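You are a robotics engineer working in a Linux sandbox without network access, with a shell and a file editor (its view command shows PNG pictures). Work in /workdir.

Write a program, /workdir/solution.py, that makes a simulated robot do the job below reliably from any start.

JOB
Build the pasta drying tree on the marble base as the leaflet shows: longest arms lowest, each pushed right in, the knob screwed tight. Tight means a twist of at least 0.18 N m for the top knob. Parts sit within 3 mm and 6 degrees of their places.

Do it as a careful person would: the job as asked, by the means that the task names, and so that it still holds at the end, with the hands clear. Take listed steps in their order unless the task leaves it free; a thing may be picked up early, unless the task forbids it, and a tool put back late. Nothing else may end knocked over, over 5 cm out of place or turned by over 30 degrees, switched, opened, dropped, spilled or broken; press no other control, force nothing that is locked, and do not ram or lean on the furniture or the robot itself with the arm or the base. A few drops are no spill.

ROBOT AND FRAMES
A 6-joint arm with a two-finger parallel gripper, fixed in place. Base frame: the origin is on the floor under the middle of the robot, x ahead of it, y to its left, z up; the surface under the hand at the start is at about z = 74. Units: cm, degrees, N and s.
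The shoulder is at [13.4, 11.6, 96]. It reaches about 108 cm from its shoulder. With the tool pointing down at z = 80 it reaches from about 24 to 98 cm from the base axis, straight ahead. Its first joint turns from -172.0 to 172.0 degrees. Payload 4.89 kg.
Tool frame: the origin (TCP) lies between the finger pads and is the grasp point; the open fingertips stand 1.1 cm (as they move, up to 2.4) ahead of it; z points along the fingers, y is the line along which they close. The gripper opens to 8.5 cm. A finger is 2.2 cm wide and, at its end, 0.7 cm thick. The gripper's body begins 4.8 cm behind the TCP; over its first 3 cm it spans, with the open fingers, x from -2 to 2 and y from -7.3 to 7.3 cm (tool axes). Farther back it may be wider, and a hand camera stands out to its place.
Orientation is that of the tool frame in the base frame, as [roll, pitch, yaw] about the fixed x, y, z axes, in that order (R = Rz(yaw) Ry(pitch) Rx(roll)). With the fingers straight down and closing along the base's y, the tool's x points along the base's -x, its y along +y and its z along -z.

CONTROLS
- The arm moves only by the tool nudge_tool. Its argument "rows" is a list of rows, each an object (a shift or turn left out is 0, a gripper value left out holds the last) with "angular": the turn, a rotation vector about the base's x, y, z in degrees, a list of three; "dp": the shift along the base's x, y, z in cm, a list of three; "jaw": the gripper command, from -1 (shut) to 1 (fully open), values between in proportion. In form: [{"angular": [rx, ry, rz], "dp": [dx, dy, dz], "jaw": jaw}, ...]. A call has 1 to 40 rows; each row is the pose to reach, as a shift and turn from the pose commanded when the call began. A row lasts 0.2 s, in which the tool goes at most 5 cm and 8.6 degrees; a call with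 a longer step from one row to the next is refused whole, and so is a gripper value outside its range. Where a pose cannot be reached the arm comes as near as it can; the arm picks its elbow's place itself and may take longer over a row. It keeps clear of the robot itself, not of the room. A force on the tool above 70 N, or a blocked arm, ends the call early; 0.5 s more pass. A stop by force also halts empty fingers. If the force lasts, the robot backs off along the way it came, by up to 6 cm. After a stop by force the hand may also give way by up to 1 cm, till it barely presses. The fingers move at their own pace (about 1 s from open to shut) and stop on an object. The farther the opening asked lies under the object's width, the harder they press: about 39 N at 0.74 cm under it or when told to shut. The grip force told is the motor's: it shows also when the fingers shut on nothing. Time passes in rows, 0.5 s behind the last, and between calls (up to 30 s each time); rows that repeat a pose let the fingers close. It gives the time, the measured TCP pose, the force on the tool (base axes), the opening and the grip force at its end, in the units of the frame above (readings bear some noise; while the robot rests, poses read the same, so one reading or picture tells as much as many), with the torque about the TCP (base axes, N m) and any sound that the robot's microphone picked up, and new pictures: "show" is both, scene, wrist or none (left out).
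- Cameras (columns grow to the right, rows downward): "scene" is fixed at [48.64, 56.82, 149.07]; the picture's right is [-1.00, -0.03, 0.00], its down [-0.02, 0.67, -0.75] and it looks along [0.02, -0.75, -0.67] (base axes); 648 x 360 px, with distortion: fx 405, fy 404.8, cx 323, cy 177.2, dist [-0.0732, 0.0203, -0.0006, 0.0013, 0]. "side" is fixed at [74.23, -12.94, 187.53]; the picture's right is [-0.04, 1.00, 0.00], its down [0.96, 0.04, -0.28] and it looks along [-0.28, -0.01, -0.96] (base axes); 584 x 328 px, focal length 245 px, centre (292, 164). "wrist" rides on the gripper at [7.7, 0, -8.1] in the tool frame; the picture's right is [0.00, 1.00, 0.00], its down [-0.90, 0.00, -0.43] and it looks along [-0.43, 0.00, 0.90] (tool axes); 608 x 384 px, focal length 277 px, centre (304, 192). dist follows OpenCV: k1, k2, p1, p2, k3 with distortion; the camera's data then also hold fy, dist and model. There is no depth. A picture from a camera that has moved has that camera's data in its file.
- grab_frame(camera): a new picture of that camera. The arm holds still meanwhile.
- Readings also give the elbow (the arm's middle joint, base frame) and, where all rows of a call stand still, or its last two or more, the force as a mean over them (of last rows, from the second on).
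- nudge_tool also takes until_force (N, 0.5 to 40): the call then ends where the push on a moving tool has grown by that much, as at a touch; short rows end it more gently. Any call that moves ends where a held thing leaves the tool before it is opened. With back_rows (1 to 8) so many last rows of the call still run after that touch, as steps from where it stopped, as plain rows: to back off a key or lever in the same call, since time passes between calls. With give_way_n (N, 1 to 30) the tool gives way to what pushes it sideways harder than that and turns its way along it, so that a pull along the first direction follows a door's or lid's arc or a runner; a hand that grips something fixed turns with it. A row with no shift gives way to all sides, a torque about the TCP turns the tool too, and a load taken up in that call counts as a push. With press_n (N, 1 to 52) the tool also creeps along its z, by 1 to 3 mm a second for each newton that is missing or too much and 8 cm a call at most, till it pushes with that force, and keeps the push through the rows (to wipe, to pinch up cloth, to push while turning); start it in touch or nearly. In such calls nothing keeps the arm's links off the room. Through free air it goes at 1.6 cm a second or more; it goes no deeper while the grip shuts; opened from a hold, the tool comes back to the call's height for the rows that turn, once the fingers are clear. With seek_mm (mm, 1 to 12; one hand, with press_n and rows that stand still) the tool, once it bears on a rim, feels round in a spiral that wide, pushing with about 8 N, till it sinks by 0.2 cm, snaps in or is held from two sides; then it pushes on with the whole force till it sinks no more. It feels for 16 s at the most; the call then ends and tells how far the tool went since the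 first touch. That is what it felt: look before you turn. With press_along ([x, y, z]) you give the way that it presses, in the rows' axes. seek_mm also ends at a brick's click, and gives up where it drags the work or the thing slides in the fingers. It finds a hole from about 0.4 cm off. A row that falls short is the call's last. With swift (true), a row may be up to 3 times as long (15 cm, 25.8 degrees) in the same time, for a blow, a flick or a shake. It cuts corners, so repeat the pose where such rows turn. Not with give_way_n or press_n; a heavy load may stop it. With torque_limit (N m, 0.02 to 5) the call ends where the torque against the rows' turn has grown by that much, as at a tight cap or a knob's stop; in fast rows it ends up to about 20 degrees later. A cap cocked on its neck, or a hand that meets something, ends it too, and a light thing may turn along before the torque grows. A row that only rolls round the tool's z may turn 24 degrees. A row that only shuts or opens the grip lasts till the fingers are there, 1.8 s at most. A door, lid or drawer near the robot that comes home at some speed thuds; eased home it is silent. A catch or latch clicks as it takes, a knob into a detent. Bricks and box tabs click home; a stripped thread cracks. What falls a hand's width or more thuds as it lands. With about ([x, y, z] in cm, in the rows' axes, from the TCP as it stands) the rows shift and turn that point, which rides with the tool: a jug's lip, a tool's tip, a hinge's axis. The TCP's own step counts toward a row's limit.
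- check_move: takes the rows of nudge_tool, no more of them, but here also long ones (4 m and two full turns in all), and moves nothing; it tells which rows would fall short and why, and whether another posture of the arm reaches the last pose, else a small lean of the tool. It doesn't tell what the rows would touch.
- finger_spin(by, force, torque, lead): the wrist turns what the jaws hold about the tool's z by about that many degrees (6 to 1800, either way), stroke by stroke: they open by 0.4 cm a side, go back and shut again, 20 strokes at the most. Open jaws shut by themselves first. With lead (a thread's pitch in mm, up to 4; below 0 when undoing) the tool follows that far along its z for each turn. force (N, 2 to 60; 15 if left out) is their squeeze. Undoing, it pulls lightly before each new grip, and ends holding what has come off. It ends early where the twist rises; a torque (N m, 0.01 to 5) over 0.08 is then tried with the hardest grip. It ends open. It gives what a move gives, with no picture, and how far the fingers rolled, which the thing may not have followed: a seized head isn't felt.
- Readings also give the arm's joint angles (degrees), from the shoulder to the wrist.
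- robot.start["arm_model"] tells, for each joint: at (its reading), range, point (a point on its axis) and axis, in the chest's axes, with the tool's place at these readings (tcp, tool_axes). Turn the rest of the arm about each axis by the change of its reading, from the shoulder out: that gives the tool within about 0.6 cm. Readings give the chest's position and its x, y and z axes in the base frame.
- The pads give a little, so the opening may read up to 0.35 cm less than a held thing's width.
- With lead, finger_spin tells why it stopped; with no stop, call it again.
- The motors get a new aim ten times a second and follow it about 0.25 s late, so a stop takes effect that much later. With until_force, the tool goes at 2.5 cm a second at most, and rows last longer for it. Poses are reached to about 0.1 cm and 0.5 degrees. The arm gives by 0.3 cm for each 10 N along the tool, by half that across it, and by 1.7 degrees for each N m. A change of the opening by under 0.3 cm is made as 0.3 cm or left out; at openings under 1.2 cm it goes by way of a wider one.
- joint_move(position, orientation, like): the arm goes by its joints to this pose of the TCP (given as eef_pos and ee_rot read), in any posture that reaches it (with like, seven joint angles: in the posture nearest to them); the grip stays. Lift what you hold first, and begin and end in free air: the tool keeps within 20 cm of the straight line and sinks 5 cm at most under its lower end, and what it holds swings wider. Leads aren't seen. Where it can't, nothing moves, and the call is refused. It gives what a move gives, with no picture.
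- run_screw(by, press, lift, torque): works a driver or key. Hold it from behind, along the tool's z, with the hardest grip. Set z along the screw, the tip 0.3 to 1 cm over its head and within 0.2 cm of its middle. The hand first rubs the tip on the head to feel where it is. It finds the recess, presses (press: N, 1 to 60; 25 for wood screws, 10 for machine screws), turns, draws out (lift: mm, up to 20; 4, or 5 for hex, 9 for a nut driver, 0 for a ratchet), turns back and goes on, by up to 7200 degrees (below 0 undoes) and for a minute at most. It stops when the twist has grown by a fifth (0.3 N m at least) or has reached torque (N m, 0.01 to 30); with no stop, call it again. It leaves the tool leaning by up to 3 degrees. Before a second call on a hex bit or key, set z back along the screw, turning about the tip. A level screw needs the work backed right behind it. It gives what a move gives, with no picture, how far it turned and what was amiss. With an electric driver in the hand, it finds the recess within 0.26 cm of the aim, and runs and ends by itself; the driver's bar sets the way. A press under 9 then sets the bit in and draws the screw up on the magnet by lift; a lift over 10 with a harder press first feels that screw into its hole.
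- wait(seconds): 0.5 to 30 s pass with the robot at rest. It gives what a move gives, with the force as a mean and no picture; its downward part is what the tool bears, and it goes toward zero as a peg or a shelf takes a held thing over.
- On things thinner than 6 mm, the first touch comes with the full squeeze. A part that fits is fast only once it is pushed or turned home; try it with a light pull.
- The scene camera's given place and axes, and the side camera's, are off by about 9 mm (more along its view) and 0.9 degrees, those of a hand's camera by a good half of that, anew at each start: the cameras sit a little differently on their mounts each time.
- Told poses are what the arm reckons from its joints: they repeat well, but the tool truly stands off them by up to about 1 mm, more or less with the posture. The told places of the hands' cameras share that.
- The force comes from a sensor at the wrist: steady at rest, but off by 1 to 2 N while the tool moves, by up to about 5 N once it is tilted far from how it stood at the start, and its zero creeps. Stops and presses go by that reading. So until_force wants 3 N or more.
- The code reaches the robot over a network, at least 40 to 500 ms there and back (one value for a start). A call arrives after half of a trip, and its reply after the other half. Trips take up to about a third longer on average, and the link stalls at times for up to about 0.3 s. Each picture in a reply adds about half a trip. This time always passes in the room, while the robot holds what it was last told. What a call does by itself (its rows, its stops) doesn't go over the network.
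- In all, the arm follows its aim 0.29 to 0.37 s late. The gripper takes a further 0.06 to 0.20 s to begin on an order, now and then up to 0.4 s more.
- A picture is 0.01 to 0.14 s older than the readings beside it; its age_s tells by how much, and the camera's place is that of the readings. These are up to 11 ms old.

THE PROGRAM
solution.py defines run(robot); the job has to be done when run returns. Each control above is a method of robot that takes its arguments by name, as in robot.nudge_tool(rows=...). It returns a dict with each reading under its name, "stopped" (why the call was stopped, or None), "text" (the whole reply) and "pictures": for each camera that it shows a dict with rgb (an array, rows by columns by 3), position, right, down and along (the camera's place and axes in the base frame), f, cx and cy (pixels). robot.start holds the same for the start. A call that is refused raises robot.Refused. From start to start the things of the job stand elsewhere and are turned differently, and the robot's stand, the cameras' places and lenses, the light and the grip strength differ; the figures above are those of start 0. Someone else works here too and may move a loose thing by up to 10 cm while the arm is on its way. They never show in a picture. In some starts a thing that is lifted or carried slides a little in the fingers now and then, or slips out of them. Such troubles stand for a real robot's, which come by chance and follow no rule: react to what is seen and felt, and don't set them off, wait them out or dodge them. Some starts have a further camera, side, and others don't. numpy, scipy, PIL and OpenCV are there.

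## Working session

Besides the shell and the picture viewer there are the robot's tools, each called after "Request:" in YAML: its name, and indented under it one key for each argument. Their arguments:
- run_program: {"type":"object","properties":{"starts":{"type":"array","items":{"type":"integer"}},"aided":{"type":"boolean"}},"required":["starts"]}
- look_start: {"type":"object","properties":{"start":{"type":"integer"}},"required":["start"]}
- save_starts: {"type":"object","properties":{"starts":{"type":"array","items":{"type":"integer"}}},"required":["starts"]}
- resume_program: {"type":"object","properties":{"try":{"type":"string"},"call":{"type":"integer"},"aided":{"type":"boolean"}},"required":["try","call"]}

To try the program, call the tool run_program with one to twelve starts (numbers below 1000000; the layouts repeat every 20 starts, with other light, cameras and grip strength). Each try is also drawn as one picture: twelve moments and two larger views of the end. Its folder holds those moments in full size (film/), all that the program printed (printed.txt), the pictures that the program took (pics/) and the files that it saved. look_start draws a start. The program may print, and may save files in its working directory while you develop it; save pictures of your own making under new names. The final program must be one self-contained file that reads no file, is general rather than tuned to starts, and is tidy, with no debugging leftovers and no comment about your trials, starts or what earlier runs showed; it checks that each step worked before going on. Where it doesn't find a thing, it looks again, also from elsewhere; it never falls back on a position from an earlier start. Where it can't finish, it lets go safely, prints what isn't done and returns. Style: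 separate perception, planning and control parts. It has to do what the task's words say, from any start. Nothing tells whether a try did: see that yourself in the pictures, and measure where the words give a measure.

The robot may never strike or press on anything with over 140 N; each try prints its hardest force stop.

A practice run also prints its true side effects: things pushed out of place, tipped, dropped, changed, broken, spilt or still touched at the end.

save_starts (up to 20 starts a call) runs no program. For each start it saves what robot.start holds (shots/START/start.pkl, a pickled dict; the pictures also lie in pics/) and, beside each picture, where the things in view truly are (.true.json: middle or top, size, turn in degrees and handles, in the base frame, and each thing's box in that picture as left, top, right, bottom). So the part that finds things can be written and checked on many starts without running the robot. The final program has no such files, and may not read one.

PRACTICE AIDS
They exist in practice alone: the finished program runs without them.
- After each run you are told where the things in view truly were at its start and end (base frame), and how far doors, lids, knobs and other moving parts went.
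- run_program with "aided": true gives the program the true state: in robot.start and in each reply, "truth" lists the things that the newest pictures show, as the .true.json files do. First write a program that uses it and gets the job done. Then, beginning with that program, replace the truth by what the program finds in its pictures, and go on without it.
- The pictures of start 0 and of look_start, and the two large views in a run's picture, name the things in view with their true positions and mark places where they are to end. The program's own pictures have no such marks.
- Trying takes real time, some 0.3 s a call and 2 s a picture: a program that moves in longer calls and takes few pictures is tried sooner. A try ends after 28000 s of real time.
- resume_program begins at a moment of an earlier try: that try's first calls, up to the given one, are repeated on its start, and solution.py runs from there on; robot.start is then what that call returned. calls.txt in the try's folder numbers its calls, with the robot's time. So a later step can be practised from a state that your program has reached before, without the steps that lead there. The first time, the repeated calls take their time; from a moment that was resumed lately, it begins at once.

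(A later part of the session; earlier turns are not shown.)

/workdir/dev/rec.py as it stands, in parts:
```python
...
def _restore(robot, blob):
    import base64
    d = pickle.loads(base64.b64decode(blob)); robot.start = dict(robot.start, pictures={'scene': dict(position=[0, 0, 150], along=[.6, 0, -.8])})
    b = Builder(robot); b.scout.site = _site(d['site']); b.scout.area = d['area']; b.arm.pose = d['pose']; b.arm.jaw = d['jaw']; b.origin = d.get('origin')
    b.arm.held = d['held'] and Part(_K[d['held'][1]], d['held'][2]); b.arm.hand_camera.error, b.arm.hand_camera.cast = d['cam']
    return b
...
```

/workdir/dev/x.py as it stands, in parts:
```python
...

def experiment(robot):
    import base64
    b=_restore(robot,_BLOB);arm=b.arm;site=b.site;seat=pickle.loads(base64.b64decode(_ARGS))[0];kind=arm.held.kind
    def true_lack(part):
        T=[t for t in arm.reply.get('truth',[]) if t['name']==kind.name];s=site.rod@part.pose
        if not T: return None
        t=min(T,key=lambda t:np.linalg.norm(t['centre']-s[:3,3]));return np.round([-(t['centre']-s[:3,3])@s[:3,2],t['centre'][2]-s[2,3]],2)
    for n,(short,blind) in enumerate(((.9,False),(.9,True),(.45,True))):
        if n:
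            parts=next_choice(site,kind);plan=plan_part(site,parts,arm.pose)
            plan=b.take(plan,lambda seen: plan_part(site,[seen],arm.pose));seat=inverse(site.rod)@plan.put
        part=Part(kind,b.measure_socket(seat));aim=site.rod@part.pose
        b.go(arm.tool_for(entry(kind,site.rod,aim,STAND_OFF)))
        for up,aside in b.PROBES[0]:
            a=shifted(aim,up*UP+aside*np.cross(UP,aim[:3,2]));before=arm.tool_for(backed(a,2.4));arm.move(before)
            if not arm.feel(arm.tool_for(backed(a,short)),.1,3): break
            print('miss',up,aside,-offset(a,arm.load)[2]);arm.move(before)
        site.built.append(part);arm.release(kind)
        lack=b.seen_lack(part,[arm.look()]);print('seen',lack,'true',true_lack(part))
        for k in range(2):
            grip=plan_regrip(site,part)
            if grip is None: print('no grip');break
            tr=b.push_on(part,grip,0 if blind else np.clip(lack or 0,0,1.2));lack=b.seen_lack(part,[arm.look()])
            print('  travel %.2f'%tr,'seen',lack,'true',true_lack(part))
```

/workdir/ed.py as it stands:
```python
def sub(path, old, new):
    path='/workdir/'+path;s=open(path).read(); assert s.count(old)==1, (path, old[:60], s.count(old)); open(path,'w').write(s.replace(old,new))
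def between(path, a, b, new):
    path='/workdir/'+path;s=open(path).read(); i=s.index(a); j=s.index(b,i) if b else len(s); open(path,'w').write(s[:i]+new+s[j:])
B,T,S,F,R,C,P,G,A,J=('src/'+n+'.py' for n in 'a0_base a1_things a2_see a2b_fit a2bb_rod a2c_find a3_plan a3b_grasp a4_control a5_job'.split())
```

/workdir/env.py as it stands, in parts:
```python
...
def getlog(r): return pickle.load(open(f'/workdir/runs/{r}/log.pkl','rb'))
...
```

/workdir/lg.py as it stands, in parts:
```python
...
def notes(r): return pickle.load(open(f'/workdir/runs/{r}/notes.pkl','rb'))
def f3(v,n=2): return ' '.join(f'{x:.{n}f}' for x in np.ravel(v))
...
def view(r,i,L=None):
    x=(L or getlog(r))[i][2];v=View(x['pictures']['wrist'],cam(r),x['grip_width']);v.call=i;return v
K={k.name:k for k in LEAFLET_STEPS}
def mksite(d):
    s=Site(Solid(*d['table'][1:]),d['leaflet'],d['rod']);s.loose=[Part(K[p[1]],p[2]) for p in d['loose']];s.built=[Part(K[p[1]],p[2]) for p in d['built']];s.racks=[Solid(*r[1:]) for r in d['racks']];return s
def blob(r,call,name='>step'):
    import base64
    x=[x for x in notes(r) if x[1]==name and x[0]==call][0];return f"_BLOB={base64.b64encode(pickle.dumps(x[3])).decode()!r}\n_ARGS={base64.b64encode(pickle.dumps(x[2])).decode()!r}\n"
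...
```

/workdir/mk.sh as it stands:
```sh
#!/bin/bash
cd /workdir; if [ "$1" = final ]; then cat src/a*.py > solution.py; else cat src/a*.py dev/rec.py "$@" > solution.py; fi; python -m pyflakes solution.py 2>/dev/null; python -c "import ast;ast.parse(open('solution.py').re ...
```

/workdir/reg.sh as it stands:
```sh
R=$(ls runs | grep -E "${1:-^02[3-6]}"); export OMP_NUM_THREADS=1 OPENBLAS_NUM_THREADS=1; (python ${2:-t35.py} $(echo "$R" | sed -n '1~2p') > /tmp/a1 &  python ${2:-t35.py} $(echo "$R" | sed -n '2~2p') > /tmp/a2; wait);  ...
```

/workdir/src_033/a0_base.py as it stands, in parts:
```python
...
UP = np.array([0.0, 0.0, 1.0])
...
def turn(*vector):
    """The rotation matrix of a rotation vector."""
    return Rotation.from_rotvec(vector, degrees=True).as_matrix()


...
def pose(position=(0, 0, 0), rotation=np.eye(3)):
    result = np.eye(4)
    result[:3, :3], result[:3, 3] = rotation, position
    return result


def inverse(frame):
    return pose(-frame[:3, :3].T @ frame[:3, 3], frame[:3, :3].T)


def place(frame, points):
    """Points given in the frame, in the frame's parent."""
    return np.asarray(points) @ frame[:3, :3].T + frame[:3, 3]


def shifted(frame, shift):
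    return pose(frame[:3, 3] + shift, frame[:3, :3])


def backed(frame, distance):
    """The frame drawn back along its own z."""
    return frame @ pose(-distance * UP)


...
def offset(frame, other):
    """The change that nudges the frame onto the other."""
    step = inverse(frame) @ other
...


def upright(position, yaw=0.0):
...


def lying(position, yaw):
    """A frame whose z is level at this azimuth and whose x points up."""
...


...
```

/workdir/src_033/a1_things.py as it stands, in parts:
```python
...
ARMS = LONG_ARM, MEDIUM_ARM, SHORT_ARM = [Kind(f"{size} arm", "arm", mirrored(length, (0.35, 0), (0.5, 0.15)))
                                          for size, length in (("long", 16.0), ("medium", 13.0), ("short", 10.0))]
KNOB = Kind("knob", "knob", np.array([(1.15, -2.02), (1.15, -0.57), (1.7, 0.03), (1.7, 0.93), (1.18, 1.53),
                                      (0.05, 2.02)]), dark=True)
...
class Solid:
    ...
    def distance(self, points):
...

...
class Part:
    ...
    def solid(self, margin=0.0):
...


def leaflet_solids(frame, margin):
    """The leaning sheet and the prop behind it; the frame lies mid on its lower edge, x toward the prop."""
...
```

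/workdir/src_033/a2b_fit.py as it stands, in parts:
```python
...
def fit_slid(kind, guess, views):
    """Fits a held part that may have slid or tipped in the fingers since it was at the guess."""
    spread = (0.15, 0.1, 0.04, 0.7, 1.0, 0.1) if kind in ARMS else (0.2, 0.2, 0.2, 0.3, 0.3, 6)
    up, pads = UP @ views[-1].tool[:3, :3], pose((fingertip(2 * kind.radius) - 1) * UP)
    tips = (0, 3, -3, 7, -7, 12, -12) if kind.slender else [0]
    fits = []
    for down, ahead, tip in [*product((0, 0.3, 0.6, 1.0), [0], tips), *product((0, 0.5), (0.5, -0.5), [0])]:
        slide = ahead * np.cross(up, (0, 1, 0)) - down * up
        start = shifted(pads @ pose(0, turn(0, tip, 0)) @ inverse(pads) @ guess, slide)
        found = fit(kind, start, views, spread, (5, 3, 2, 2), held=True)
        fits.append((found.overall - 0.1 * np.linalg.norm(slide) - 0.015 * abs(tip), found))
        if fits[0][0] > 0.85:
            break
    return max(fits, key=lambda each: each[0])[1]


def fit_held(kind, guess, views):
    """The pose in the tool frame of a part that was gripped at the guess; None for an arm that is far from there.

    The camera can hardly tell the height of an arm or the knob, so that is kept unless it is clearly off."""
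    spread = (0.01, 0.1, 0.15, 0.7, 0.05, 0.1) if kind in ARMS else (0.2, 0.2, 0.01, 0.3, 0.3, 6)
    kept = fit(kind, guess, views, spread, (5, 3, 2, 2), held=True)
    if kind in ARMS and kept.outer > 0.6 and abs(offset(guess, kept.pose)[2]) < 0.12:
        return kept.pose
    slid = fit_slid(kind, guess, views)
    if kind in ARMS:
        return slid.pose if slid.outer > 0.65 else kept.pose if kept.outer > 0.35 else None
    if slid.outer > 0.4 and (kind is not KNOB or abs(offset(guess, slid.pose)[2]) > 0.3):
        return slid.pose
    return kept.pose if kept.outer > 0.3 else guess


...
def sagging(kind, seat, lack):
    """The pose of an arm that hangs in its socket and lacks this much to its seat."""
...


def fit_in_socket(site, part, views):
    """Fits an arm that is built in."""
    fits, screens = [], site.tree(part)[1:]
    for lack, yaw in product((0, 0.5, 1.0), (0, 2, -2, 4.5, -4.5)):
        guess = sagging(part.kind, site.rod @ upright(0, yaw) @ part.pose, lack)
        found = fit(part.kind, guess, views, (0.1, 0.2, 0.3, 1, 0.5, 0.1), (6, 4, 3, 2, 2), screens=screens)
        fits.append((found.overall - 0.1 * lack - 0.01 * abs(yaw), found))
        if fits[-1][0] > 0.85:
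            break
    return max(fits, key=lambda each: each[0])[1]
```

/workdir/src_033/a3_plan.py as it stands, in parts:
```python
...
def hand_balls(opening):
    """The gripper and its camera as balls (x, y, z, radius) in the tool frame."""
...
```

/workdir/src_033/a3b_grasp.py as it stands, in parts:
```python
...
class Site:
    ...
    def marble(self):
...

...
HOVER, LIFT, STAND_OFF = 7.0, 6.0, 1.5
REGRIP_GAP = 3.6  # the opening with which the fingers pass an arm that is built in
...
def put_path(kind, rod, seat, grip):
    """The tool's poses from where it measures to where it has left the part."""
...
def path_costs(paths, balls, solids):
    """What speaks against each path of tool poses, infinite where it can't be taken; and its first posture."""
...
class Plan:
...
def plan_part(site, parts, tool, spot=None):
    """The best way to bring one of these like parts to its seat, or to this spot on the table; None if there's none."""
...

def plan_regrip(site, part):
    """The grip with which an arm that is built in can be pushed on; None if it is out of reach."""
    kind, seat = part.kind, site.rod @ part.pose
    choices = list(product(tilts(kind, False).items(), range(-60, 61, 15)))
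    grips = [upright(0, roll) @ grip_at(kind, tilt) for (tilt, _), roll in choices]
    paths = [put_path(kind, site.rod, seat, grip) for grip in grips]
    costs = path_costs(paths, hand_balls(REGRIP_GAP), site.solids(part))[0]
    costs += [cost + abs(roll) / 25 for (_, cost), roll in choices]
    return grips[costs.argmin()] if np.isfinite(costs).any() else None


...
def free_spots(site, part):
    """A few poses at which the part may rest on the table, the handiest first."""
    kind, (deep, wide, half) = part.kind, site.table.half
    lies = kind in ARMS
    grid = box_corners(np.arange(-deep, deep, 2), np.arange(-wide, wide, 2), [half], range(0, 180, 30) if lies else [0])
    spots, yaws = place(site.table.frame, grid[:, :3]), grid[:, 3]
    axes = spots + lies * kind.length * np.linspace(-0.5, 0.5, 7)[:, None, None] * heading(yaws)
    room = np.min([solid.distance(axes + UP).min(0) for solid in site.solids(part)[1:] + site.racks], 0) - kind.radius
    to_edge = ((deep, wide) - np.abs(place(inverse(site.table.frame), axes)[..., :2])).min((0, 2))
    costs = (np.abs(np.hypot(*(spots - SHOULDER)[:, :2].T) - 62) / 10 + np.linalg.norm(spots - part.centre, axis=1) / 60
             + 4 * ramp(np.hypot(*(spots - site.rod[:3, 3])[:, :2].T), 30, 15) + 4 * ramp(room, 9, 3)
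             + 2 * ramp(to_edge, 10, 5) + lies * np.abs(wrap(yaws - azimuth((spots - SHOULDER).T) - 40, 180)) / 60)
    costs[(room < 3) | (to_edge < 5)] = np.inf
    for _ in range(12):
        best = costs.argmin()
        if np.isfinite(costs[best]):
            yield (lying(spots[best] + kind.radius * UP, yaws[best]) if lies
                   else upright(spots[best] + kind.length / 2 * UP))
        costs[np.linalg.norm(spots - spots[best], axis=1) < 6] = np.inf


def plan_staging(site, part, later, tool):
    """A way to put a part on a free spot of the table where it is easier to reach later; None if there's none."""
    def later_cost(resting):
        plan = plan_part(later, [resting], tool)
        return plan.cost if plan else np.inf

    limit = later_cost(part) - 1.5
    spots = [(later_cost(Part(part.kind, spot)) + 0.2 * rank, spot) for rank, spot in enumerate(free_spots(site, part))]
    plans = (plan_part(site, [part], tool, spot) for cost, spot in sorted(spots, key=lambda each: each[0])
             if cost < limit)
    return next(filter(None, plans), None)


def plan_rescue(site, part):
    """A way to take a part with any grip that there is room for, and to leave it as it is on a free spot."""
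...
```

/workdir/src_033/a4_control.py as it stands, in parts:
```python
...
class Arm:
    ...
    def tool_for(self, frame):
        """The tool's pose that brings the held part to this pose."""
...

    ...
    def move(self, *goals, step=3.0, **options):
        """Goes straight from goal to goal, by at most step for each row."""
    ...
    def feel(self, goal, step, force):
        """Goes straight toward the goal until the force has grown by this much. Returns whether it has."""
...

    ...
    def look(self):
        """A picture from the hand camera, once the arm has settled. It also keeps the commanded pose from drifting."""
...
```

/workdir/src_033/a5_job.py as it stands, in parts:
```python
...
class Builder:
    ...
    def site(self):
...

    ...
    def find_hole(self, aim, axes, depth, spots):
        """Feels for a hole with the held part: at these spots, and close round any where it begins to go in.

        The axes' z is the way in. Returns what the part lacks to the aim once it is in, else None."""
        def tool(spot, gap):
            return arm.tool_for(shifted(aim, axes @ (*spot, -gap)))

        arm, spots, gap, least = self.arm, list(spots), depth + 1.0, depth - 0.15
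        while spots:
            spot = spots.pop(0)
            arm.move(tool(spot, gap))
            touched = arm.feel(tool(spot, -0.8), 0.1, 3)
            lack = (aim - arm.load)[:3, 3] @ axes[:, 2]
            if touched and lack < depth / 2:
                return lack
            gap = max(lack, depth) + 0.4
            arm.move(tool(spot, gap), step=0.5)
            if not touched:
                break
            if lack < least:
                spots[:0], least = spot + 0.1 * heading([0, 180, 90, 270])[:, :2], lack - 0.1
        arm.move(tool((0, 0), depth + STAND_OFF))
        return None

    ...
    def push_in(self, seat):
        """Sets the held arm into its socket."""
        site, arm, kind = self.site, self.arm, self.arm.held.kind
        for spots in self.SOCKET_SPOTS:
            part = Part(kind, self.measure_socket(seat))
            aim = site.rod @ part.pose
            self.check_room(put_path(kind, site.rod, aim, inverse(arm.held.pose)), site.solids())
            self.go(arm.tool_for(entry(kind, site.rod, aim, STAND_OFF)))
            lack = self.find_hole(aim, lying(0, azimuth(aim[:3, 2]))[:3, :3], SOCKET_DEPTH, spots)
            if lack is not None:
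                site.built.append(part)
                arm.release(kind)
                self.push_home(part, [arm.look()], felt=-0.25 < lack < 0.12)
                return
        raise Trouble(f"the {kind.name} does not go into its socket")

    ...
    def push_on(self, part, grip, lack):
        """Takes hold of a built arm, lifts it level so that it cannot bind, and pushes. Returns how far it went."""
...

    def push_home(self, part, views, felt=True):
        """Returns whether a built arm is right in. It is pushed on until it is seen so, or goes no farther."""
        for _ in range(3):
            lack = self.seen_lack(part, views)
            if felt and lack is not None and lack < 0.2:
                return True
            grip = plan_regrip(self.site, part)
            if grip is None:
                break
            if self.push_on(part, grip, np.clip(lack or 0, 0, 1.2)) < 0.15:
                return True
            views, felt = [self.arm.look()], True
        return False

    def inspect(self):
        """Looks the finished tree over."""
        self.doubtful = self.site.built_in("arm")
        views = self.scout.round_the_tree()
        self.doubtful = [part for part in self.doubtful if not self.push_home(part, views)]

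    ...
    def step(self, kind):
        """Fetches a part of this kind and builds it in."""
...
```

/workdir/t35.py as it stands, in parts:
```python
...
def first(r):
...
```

```bash
cd /workdir && python - <<'E'
from ed import *
sub(F,"""    tips = (0, 3, -3, 7, -7, 12, -12) if kind.slender else [0]
    fits = []
    for down, ahead, tip in [*product((0, 0.3, 0.6, 1.0), [0], tips), *product((0, 0.5), (0.5, -0.5), [0])]:
""","""    tips = (0, 3, -3, 7, -7, 12, -12) if kind.slender else [0]
    downs = np.arange(0, 1.1 if kind in ARMS else kind.length / 2 + 0.3, 0.35)
    fits = []
    for down, ahead, tip in [*product(downs, [0], tips), *product(downs[::2], (0.5, -0.5), [0])]:
""")
sub(F,"""found.overall - 0.1 * np.linalg.norm(slide) - 0.015""","""found.overall - 0.1 * min(np.linalg.norm(slide), 1.0) - 0.015""")
sub(F,'''that was gripped at the guess; None for an arm that is far from there.

    The camera can hardly tell the height of an arm or the knob, so that is kept unless it is clearly off."""''',
'''that was gripped at the guess; None if it is far from there.

    The camera can hardly tell the height of an arm or the knob, so that is kept unless it is clearly off.
    The fingers hide most of the knob, so it may also go unseen."""''')
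sub(F,"""    return kept.pose if kept.outer > 0.3 else guess
""","""    return kept.pose if kept.outer > 0.3 else guess if kind is KNOB else None
""")
sub(G,'''def plan_regrip(site, part):
    """The grip with which an arm that is built in can be pushed on; None if it is out of reach."""
    kind, seat = part.kind, site.rod @ part.pose
''','''def plan_regrip(site, part, lack):
    """The grip with which an arm that hangs in its socket can be pushed on; None if it is out of reach."""
    kind, seat = part.kind, site.rod @ part.pose
''')
sub(G,"""    paths = [put_path(kind, site.rod, seat, grip) for grip in grips]
    costs = path_costs(paths, hand_balls(REGRIP_GAP)""","""    frames = [sagging(kind, seat, lack), backed(seat, lack + 0.1), seat]
    paths = [[backed(frame @ grip, back) for frame in frames for back in (HOVER, HOVER / 2, 0)] for grip in grips]
    costs = path_costs(paths, hand_balls(REGRIP_GAP)""")
sub(J,"""            grip = plan_regrip(self.site, part)
            if grip is None:
                break
            if self.push_on(part, grip, np.clip(lack or 0, 0, 1.2)) < 0.15:
""","""            lack = np.clip(lack or 0, 0, 1.5)
            grip = plan_regrip(self.site, part, lack)
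            if grip is None:
                break
            if self.push_on(part, grip, lack) < 0.15:
""")
between(J,"""        def tool(spot, gap):
            return arm.tool_for(shifted(aim""","""            arm.move(tool(spot, gap), step=0.5)
            if not touched""","""        def tool(spot, gap):
            return arm.tool_for(shifted(aim, axes @ (*spot, -gap)))

        def push(spot, before):
            touched, lack = arm.feel(tool(spot, -0.8), 0.1, 3), (aim - arm.load)[:3, 3] @ axes[:, 2]
            merely_rubbed = touched and 0.1 < lack < before - 0.15
            return push(spot, lack) if merely_rubbed else (touched, lack)

        arm, spots, gap, least = self.arm, list(spots), depth + 1.0, depth - 0.15
        while spots:
            spot = spots.pop(0)
            arm.move(tool(spot, gap))
            touched, lack = push(spot, depth)
            if touched and lack < 0.35:
                return lack
            gap = max(lack, depth) + 0.4
""")
sub(G,'''    """A few poses at which the part may rest on the table, the handiest first."""''','''    """Poses, well apart, at which the part may rest on the table; the handiest first."""''')
sub(G,"""    for _ in range(12):
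        best = costs.argmin()
        if np.isfinite(costs[best]):
            yield (lying(spots[best] + kind.radius * UP, yaws[best]) if lies
                   else upright(spots[best] + kind.length / 2 * UP))
        costs[np.linalg.norm(spots - spots[best], axis=1) < 6] = np.inf
""","""    while np.isfinite(costs).any():
        spot, yaw = spots[costs.argmin()], yaws[costs.argmin()]
        yield lying(spot + kind.radius * UP, yaw) if lies else upright(spot + kind.length / 2 * UP)
        costs[np.linalg.norm(spots - spot, axis=1) < 5] = np.inf
""")
sub(G,"""    spots = [(later_cost(Part(part.kind, spot)) + 0.2 * rank, spot) for rank, spot in enumerate(free_spots(site, part))]
    plans = (plan_part(site, [part], tool, spot) for cost, spot in sorted(spots, key=lambda each: each[0])
             if cost < limit)
    return next(filter(None, plans), None)
""","""    spots = ((later_cost(Part(part.kind, spot)), spot) for spot in free_spots(site, part))
    better = islice(((cost, spot) for cost, spot in spots if cost < limit), 8)
    ranked = sorted(((cost + 0.25 * rank, spot) for rank, (cost, spot) in enumerate(better)), key=lambda each: each[0])
    return next(filter(None, (plan_part(site, [part], tool, spot) for _, spot in ranked)), None)
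""")
E
./mk.sh; cat > t53.py <<'E'
from lg import *
r='034_start1011';L=getlog(r);N=notes(r)
x=[x for x in N if x[1]=='fit_held' and x[0]==85][0];kind=K[x[2][0][0]];guess=x[2][0][1];V=[view(r,v[1],L) for v in x[2][0][2]]
t=time.time();f=fit_slid(kind,guess,V);print(f3(offset(guess,f.pose)),f3(f.support),time.time()-t)
for r in sorted(os.listdir('runs')):
  if r[:3]=='034':
    for x in notes(r):
      if x[1]=='plan_staging':
        s=mksite(x[2][0][0]);later=mksite(x[2][1]['later']);tool=x[2][1]['tool'];pp=x[2][0][1][2]
        part=[p for p in s.loose if np.allclose(p.pose,pp)][0]
        later.loose=[next(q for q in s.loose if np.allclose(q.pose,p.pose)) for p in later.loose]
        if part in later.loose: pass
        t=time.time();p=plan_staging(s,part,later,tool)
        print(r[-4:],x[0],part.kind.name,'old',x[3] and f3(x[3][4][:2,3],0),'new',p and f3(p.put[:2,3],0),'%.1fs'%(time.time()-t),flush=True)
E
python t53.py
```

```text
-0.15 0.01 -2.56 -0.02 6.86 0.00 nan 0.92 1.00 2.137432098388672
1001 32 dark hub old 45 -40 new 45 -40 3.2s
1002 32 pale hub old 80 1 new 80 1 2.4s
1002 46 dark hub old 17 -63 new 17 -63 3.4s
1004 32 knob old 80 -26 new 83 -12 2.3s
1005 32 short sleeve old 23 -63 new 23 -63 3.6s
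1006 32 knob old 86 -6 new 86 -6 2.1s
1006 678 short arm old None new None 2.0s
1006 695 short arm old None new None 2.1s
1006 712 short arm old None new None 2.1s
1006 729 short arm old None new None 2.1s
1006 746 short arm old None new None 2.0s
1006 763 short arm old None new None 2.0s
1008 32 short sleeve old 37 -60 new 78 -45 2.9s
1008 45 knob old 25 -73 new 25 -73 2.3s
1009 32 knob old 94 -18 new 94 -18 2.0s
1009 74 knob old None new None 0.9s
1009 89 knob old None new None 0.6s
1009 336 knob old 88 -18 new 89 -20 1.7s
1009 372 knob old None new None 0.7s
1009 387 knob old 88 -18 new 89 -20 0.5s
1009 392 knob old 94 -16 new 94 -16 0.5s
1010 32 knob old None new 67 -20 2.4s
1010 46 knob old None new 67 -20 2.1s
1010 354 knob old None new 65 -21 2.2s
1010 367 knob old None new 65 -21 2.0s
1010 475 knob old 88 -36 new 64 -23 1.9s
1010 529 knob old None new None 1.3s
1010 546 knob old None new None 1.3s
1010 563 knob old None new None 1.3s
1010 580 knob old None new None 1.2s
1010 597 knob old None new None 1.3s
1010 614 knob old None new None 1.2s
1011 32 long arm old 25 -69 new 101 -17 0.7s
1011 47 short sleeve old 91 7 new 91 7 2.9s
1011 60 short arm old 97 -5 new 97 -5 1.0s
1011 130 dark hub old 105 -19 new 100 -19 3.1s
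```

```bash
cd /workdir && python - <<'E'
from ed import *
between(G,"    spots = ((later_cost(Part(part.kind, spot)), spot)","    return next(filter(None, (plan_part","""    spots = ((cost + 0.15 * rank, spot) for rank, spot in enumerate(free_spots(site, part))
             for cost in [later_cost(Part(part.kind, spot))] if cost < limit)
    ranked = sorted(islice(spots, 10), key=lambda each: each[0])
""")
E
./mk.sh; python lc.py 034_start1009 | cut -c1-250 | head -16; python lg.py 034_start1009 334 340 | cut -c1-180;  python lg.py 034_start1009 502 506 | cut -c1-180; python lg.py 034_start1009 436 446 | cut -c1-200; for s in 1000 1002 1003 1004 1005 1007 1008; do python lc.py 034_start$s | grep -E 'PUSH|SEEK|UNFELT|STOP|!!|\.\.|L\(' | cut -c1-170; done
```

```text
== 034_start1009
0 0s explore  19/19 STOP39[stopped in row 13: the held thing left the tool; the command] !!39:the knob is not in the hand
39 116s explore  18/19 18/19 19/19 RESCUE H(0.22 0.16 0.01,-0.1)
84 262s put_down 
89 274s step long sleeve H(0.06 -0.02 -0.09,0.1) F(-0.02 -0.01 -0.06,-0.0|1.0 1.0)
109 337s step pale hub H(0.07 0.00 -0.10,0.2) F(-0.02 -0.04 -0.09,-1.0|0.9 1.0)
128 387s step long arm H(0.00 0.04 0.04,0.0) F(-0.03 -0.03 -0.08,0.5|0.8 0.9). P-0.03 S0.01
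146 426s step long arm H(0.00 0.03 0.06,0.0) F(-0.01 0.01 -0.02,0.9|0.9 0.9). P-0.08 S0.07
164 470s step long arm H(-0.00 0.01 -0.07,-0.0) F(-0.02 0.00 -0.07,1.7|0.9 1.0). P0.03 S0.08
180 510s step long arm H(0.00 0.02 0.01,-0.0) F(-0.04 -0.02 -0.07,1.8|0.9 1.0). P0.00 S0.05
199 556s step short sleeve H(0.17 -0.02 -0.45,-0.0) SEEK UNFELT F(-0.01 0.00 -0.01,-0.0|0.6 0.8)
218 612s step dark hub H(-0.00 -0.04 -0.03,-0.1) F(-0.01 0.04 -0.02,0.1|0.9 0.9)
238 667s step medium arm H(0.00 0.05 0.01,0.0) F(0.03 0.03 -0.08,-0.8|0.8 0.9)... P-0.01 S0.02
262 720s step medium arm L(-0.0 0.1 0.0|0.9 0.7 nan) H(0.00 0.01 0.02,0.0) F(0.02 0.08 -0.07,0.7|0.8 1.0). P-0.09 S0.02
280 764s step medium arm H(0.00 0.02 0.07,0.0) F(0.01 0.02 -0.07,0.7|1.0 1.0). P-0.08 S-0.02
297 807s step medium arm H(0.00 0.02 0.02,-0.0) F(-0.04 0.06 -0.11,0.6|0.7 0.9).. P0.47 S0.45 !!319:the pose is out of reach
334 893s look @ 91.10 -21.63 113.68 F -0.9 -0.4 0.7 w8.53 
335 895s 6r[-4.0 21.5 0.5]  @ 87.05 -0.17 114.16 F -0.3 -0.2 0.8 w8.53 
336 897s look @ 87.05 -0.19 114.16 F -0.4 -0.1 1.0 w8.53 
    find_parts 7 of 7
    plan_part tilt 60 roll 0 cost 4.5
    plan_part tilt 60 roll 0 cost 3.2
    plan_part tilt 33 roll 0 cost 0.9
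    plan_part tilt 33 roll 0 cost 1.8
    plan_part tilt 33 roll 0 cost 2.0
    plan_part tilt 22 roll -15 cost 3.2
    plan_part None
    plan_staging tilt 28 roll 0 cost 0.7
337 911s 11r[3.0 -29.1 -30.1]  @ 90.00 -29.24 84.01 F -0.2 1.0 1.7 w5.43 
338 912s look @ 90.01 -29.23 84.02 F -0.2 0.8 1.5 w5.43 
    fit_resting 0.41 -0.01 -0.00 0.00 0.00 0.00 | nan 0.52 nan
    !take the knob is not where it was
    >explore 
339 916s 12r[6.8 17.9 28.9]  @ 96.80 -11.30 112.88 F -1.3 0.0 -0.5 w8.53 
340 917s look @ 96.80 -11.31 112.88 F -1.7 -0.1 -0.3 w8.53 
502 1350s look @ 57.59 -49.55 107.33 F -2.2 -1.8 -0.3 w2.29 
    fit_in_socket -0.16 -0.02 0.01 0.83 3.02 0.21 | 0.87 0.73 nan
    <seen_lack -0.008815391066875122
    <push_home True
    >step short arm
    plan_part tilt 22 roll -15 cost 2.8
503 1354s 15r[19.4 37.0 -21.9]  @ 77.01 -12.51 85.37 F -0.9 -1.1 1.7 w2.29 
504 1355s look @ 77.01 -12.52 85.38 F -1.2 -1.2 1.5 w2.29 
505 1357s 3r[3.3 3.7 -0.9]  @ 80.28 -8.79 84.44 F -1.0 -1.7 1.0 w2.29 
506 1358s look @ 80.28 -8.79 84.44 F -0.8 -1.9 0.6 w2.29 
    fit_resting -0.01 -0.28 -0.53 0.96 -0.01 -0.00 | 0.97 0.10 nan
    !take the short arm is not where it was
    >explore 
436 1190s look @ 54.79 -33.16 102.16 F -2.6 -0.2 0.1 w5.56 
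437 1192s 3r[-3.0 -7.4 0.0]  @ 51.76 -40.58 102.21 F -1.8 0.2 0.6 w5.56 
438 1194s look @ 51.77 -40.57 102.21 F -1.8 0.3 0.4 w5.56 
    fit_held pale hub -0.06 -0.45 -0.21 0.66 -0.12 -0.18
    fit_rod -0.06 0.03 0.00 0.00 0.00 0.00
439 1196s 5r[7.5 1.3 3.9]  @ 59.29 -39.28 106.07 F -2.0 -0.1 0.2 w5.56 
440 1205s 40r[0.0 0.0 -3.9] until_force=4 @ 59.18 -39.24 102.41 F -3.6 0.0 0.2 w5.56 stopped in row 39: the force on the tool changed by as much as was ask
441 1206s 2r[0.0 0.0 -0.9] until_force=22 @ 59.19 -39.22 101.78 F -5.1 0.1 4.2 w5.56 
442 1210s 13r[0.0 0.0 -1.3] until_force=10 @ 59.24 -39.23 100.75 F -1.8 -0.8 10.9 w5.56 
    <slide_down False
443 1212s 1r[0.0 0.0 0.0]  @ 59.24 -39.24 100.77 F -2.6 -0.2 0.7 w7.64 
444 1214s 6r[-5.6 2.2 3.6]  @ 53.68 -37.00 103.85 F -1.6 -0.5 0.5 w7.64 
445 1216s 2r[-0.4 0.1 0.4]  @ 53.22 -36.92 104.27 F -2.0 -0.1 0.0 w7.64 
446 1217s look @ 53.23 -36.92 104.26 F -2.0 -0.4 0.0 w7.64 
    fit_on_rod -0.01 0.02 -0.07 -0.01 0.00 0.77 | nan 0.86 0.92
    >step short arm
    plan_part tilt 33 roll 0 cost 1.5
53 138s step pale hub STOP60[stopped in row 5: the held thing left the tool; the commande] L(-0.3 -0.2 -0.0|nan 1.0 1.0) H(0.01 0.00 -0.03,0.0) F(0.03 -0.01 -0.04,-0.7|0.
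268 617s step short sleeve H(-0.18 -0.01 -0.18,-0.0) SEEK F(-0.03 0.02 -0.02,-0.0|0.8 0.8)
156 396s step short sleeve H(0.07 -0.05 -0.04,-0.0) SEEK F(-0.01 0.03 -0.01,-0.0|0.8 0.9)
161 434s step short sleeve H(0.11 0.00 -0.05,0.2) SEEK F(-0.01 0.02 -0.03,-0.0|0.6 0.9)
```

```bash
cd /workdir && cat > t55.py <<'E'
from lg import *
rng=np.random.default_rng(0)
def final_site(r):
    N=notes(r);x=[x for x in N if x[1]=='>step' and x[2][0]=='knob'][0];s=mksite(x[3]['site']);s.loose=[];return s,x[3]['pose']
def can(s,part,tool):
    s.loose=[part]
    if plan_part(s,[part],tool): return '0'
    p=plan_rescue(s,part)
    return 'r' if p else '#'
if __name__=='__main__':
  for r in sys.argv[1:]:
    s,tool=final_site(r);print(r,f3(place(inverse(s.table.frame),s.rod[:3,3]),0),f3(s.rod[:2,3],0));c=place(inverse(s.table.frame),s.rod[:3,3])
    for x in np.arange(25,-26,-4.):
        row=''
        for y in np.arange(c[1]+32,c[1]-33,-4.):
            p=place(s.table.frame,(x,y,2+1.62));yaw=rng.uniform(0,360)
            P=pose(p,turn(0,0,yaw)@turn(0,75,0))
            d=[k.distance(p) for k in [s.marble.solid()]+s.racks+leaflet_solids(s.leaflet,0)]
            row+=('MRRLLL'[int(np.argmin(d))] if min(d)<1.6 else can(s,Part(KNOB,P),tool))+' '
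        print('%3d'%x,row,flush=True)
E
time bash reg.sh '^034_start10(10|00|03|05)' t55.py >/dev/null; cat /tmp/a1 /tmp/a2
```

```text
034_start1000 -6 3 29 57 -24
 25 # # # # # # # r r # r # L L L L L 
 21 # # # r r r r r r r r r L L L L L 
 17 r r r r r r r r r r r r L L L L L 
 13 r r r r r r r r r r r r L L L L L 
  9 r r r r r r r r # r r # L L L L L 
  5 r r r r r r # # # # r # L L L L L 
  1 r r r r r r # M M M # r r r r r r 
 -3 r r r r r # M M M M M r r r r r r 
 -7 r r r r r r M M M M M r r r r r r 
-11 R R # r r r M M M M M r r r r R R 
-15 R R R R r r r # M # r r r R R R R 
-19 R R R R r r r r r r r r r r R R R 
-23 R R R R r r r r r r r r r r R R R 
034_start1005 -15 -6 29 62 -34
 25 # # # # # # # # # L L L L L L L L 
 21 # # # # # # # # # L L L L L L L L 
 17 # # # # # # # # # L L L L L L L L 
 13 # # # # # # # # # L L L L L L L L 
  9 # # # # # # # # # L L L L L L L L 
  5 r r # # # # # r # # # # r r r # r 
  1 r r # # # # # r r r r r r r r r r 
 -3 r r r r # # r # # r r r r r r r r 
 -7 R R r r # # # M M M # r r r r r r 
-11 R R r r r # M M M M M r r r r r r 
-15 R r r r r # M M M M M r R R R R R 
-19 r r r r r r M M M M M r R R R R R 
-23 r r r r r r r M M M r r R R R R R 
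034_start1003 -6 -4 29 56 -53
 25 # # # # # # # # # # L L L L L L L 
 21 r # # # # # # # # L L L L L L L L 
 17 r r r # # # # # # # L L L L L L L 
 13 r # r # # # # # # # L L L L L L L 
  9 r r r r # # # # # # L L L L L L L 
  5 r r r r # # # # # # # # # r r # # 
  1 r r r r r r # M M M # r r r r r r 
 -3 R r r r r r M M M M M r r r r r r 
 -7 R r r r r r M M M M M r r r r r r 
-11 R r r r r r M M M M M r r r r R R 
-15 r r r r r r r # M r r r R R R R R 
-19 r r r r r r r r r r r r R R R R R 
-23 r r r r r r r r r r r r R R R R R 
034_start1010 -13 -7 29 52 -47
 25 # # # # # # # # # L L L L L L L L 
 21 # # # # # # # # # L L L L L L L L 
 17 # # # # # # # # # L L L L L L L L 
 13 r r # # # # # # # L L L L L L L L 
  9 r r # r # # # # # L L L L L L L L 
  5 r r r r r # # # # # # # r r r # r 
  1 r r r r r # # # # # r r r r r r r 
 -3 r r r r r # # # M # r r r r r r r 
 -7 r r r r r r M M M M M r r r r r r 
-11 r r r r r r M M M M M r r R R R R 
-15 R r r r r r M M M M M r r R R R R 
-19 r r r r r r r M M M # r r R R R R 
-23 r r r r r r r # r r r r r R r r r 
real	1m8.138s
user	2m0.646s
sys	0m8.664s
```

```bash
cd /workdir && cat > t56.py <<'E'
from lg import *
tot=[];
for r in sorted(os.listdir('runs')):
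    if r[:3]!='034': continue
    L=getlog(r);N=notes(r);s=mksite([x for x in N if x[1]=='>step'][0][3]['site']);rows=[]
    for i in range(2,len(L)):
        n,k,x=L[i]
        if n!='nudge_tool' or 'refused' in x or k.get('until_force') or k.get('show') or k.get('press_n'): continue
        if k['rows'][0].get('jaw',1)>-.99 or len(k['rows'])<2: continue
        p=np.array(L[i-1][2]['eef_pos'])+np.array([w['dp'] for w in k['rows']]);q=place(inverse(s.table.frame),p)
        edge=np.minimum(27.5-np.abs(q[:,0]),60-np.abs(q[:,1]));rows+=[(i,e,z-74) for e,z in zip(edge,p[:,2])]
    rows=np.array(rows);tot.append(rows)
    print(r[-4:],len(rows),'off table %.2f'%np.mean(rows[:,1]<0),'within5 %.2f'%np.mean(rows[:,1]<5),'min %.0f'%rows[:,1].min(),'height pct',np.percentile(rows[:,2],[25,50,75,95]).round())
E
python t56.py
```

```text
1000 564 off table 0.00 within5 0.01 min 3 height pct [13. 21. 28. 36.]
1001 644 off table 0.01 within5 0.03 min -1 height pct [14. 20. 27. 33.]
1002 599 off table 0.00 within5 0.01 min 4 height pct [13. 19. 26. 32.]
1003 606 off table 0.00 within5 0.00 min 6 height pct [15. 23. 31. 40.]
1004 529 off table 0.00 within5 0.02 min 1 height pct [12. 20. 27. 33.]
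1005 608 off table 0.00 within5 0.05 min 1 height pct [12. 21. 27. 36.]
1006 668 off table 0.01 within5 0.10 min -0 height pct [15. 22. 29. 37.]
1007 568 off table 0.00 within5 0.01 min 4 height pct [15. 21. 28. 34.]
1008 579 off table 0.01 within5 0.08 min -4 height pct [12. 20. 27. 35.]
1009 655 off table 0.00 within5 0.00 min 7 height pct [10. 20. 27. 37.]
1010 635 off table 0.00 within5 0.04 min 0 height pct [12. 17. 26. 32.]
1011 625 off table 0.00 within5 0.00 min 6 height pct [12. 21. 28. 37.]
```

```bash
cd /workdir && python - <<'E'
from ed import *
sub(J,'''    def push_home(self, part, views, felt=True):
        """Returns whether a built arm is right in. It is pushed on until it is seen so, or goes no farther."""
''','''    def push_home(self, part, views, slack, felt=True):
        """Returns whether a built arm is right in. It is pushed on until it is seen so, or goes no farther."""
''')
sub(J,"if felt and lack is not None and lack < 0.2:","if felt and lack is not None and lack < slack:")
sub(J,"self.push_home(part, [arm.look()], felt=","self.push_home(part, [arm.look()], 0.2, felt=")
sub(J,"if not self.push_home(part, views)]","if not self.push_home(part, views, 0.28)]")
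sub(F,"product((0, 0.5, 1.0), (0, 2, -2, 4.5, -4.5))","product((0, 0.5, 1.0, 1.4), (0, 2, -2, 4.5, -4.5))")
from lg import *
open('dev/x.py','w').write(blob('034_start1006',374)+'''
def experiment(robot):
    b = _restore(robot, _BLOB); b.step(SHORT_ARM)
''')
E
./mk.sh dev/x.py
```

```text
(no output)
```

Request:
resume_program:
  try: "034_start1006"
  call: 374

```text
start 1006: the program ran to its end; ended at 857 s after 26 calls; force stops 0; side effects: none; picture: runs/035_start1006/film.png
truly, at the start (base frame, cm): marble base middle [49.3, -45.4, 88.0], turned -41.0 degrees; long sleeve middle [35.2, -51.4, 79.0], turned -93.0 degrees; pale hub middle [65.3, -38.3, 75.2], turned -34.0 degrees; long arm middle [83.9, -22.4, 76.1], turned -62.0 degrees; long arm middle [30.3, -63.3, 76.1], turned -33.0 degrees; long arm middle [72.6, -28.4, 76.1], turned -62.0 degrees; long arm middle [26.8, -68.7, 76.1], turned -33.0 degrees; short sleeve middle [32.2, -83.5, 75.8], turned -77.0 degrees; dark hub middle [69.2, -47.6, 75.2], turned -10.0 degrees; medium arm middle [78.2, -25.4, 76.1], turned -62.0 degrees; medium arm middle [23.3, -74.0, 76.1], turned -33.0 degrees; medium arm middle [32.1, -60.7, 76.1], turned -33.0 degrees; medium arm middle [75.4, -26.9, 76.1], turned -62.0 degrees; short sleeve middle [24.3, -90.0, 75.8], turned 160.0 degrees; pale hub middle [100.7, -25.8, 75.2], turned 98.0 degrees; short arm middle [69.8, -29.9, 76.1], turned -62.0 degrees
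truly, at the end (base frame, cm): marble base middle [49.3, -45.4, 88.0], turned -41.0 degrees; long sleeve middle [49.3, -45.5, 81.4], turned -90.0 degrees; pale hub middle [49.3, -45.4, 99.6], turned -175.0 degrees; long arm middle [48.8, -36.6, 87.3], turned -87.0 degrees; long arm middle [58.1, -44.8, 87.3], turned 4.0 degrees; long arm middle [49.9, -54.2, 87.3], turned -86.0 degrees; long arm middle [40.5, -45.8, 87.3], turned -178.0 degrees; short sleeve middle [49.3, -45.4, 96.6], turned -19.0 degrees; dark hub middle [49.3, -45.5, 93.6], turned -39.0 degrees; medium arm middle [55.0, -50.1, 93.3], turned -39.0 degrees; medium arm middle [43.6, -40.8, 93.3], turned 141.0 degrees; medium arm middle [44.5, -51.0, 93.3], turned -131.0 degrees; medium arm middle [53.9, -39.8, 93.3], turned 51.0 degrees; short sleeve middle [49.3, -45.4, 90.6], turned -177.0 degrees; pale hub middle [49.3, -45.4, 87.6], turned 94.0 degrees; short arm middle [55.1, -44.8, 99.4], turned 7.0 degrees
```

```bash
cd /workdir && python lg.py 035_start1006 11 30 | cut -c1-200
```

```text
11 831s 3r[-5.0 -0.5 -0.0]  @ 47.33 -56.06 101.09 F -0.3 1.6 -1.4 w0.97 
12 832s look @ 47.33 -56.06 101.09 F -0.3 1.4 -1.4 w0.97 
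    fit_held short arm 0.00 0.02 0.11 -0.13 0.00 -0.00
    fit_hub 0.02 -0.06 -0.01 0.01 0.02 0.76 | nan 0.76 0.86
13 834s 3r[2.6 0.4 0.2]  @ 49.94 -55.66 101.35 F -0.9 1.7 -0.9 w0.97 
14 834s 1r[-0.1 0.5 0.1]  @ 49.94 -55.14 101.32 F -0.9 1.3 -0.7 w0.97 
15 838s 38r[-0.4 3.8 0.0] until_force=3 @ 49.76 -53.85 101.33 F -0.5 1.7 -0.6 w0.97 stopped in row 16: the force on the tool changed by as much as was ask
16 840s 25r[-0.3 2.4 0.0] until_force=3 @ 49.78 -53.76 101.35 F -0.5 1.3 -1.3 w0.97 stopped in row 4: the force on the tool changed by as much as was aske
17 841s 2r[0.1 -0.8 0.0]  @ 49.90 -54.58 101.33 F -0.7 1.4 -0.8 w0.97 
18 842s 1r[0.0 -0.0 0.1]  @ 49.89 -54.57 101.46 F -0.9 1.7 -0.9 w0.97 
19 844s 32r[-0.4 3.2 0.0] until_force=3 @ 49.78 -54.05 101.50 F -0.3 0.1 -1.5 w0.97 stopped in row 8: the force on the tool changed by as much as was aske
20 845s 27r[-0.3 2.6 0.0] until_force=3 @ 49.79 -54.04 101.54 F -1.0 -1.4 -1.6 w0.97 stopped in row 5: the force on the tool changed by as much as was aske
21 846s 2r[0.1 -0.6 0.0]  @ 49.78 -54.47 101.47 F -0.7 1.7 -0.8 w0.97 
22 847s 1r[0.0 -0.0 -0.2]  @ 49.79 -54.48 101.26 F -0.2 1.5 -0.7 w0.97 
23 854s 32r[-0.4 3.2 0.0] until_force=3 @ 49.59 -52.07 101.25 F -0.9 0.8 -0.9 w0.97 stopped in row 28: the force on the tool changed by as much as was ask
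    <find_hole -0.14650149551661035
24 855s 1r[0.0 0.0 0.0]  @ 49.59 -52.07 101.25 F -0.9 0.8 -0.9 w2.24 
25 856s 6r[-1.1 -4.0 5.7]  @ 48.46 -55.99 106.95 F -0.9 1.7 -0.8 w2.24 
26 857s look @ 48.48 -55.98 106.95 F -0.8 1.1 -0.4 w2.24 
    fit_in_socket -0.15 -0.01 -0.00 0.25 2.89 -0.03 | 0.92 1.00 nan
    <seen_lack 0.004042189798141749
    <push_home True
```

```bash
cd /workdir && ./mk.sh && rm -rf src_036 && cp -r src src_036
```

```text
(no output)
```

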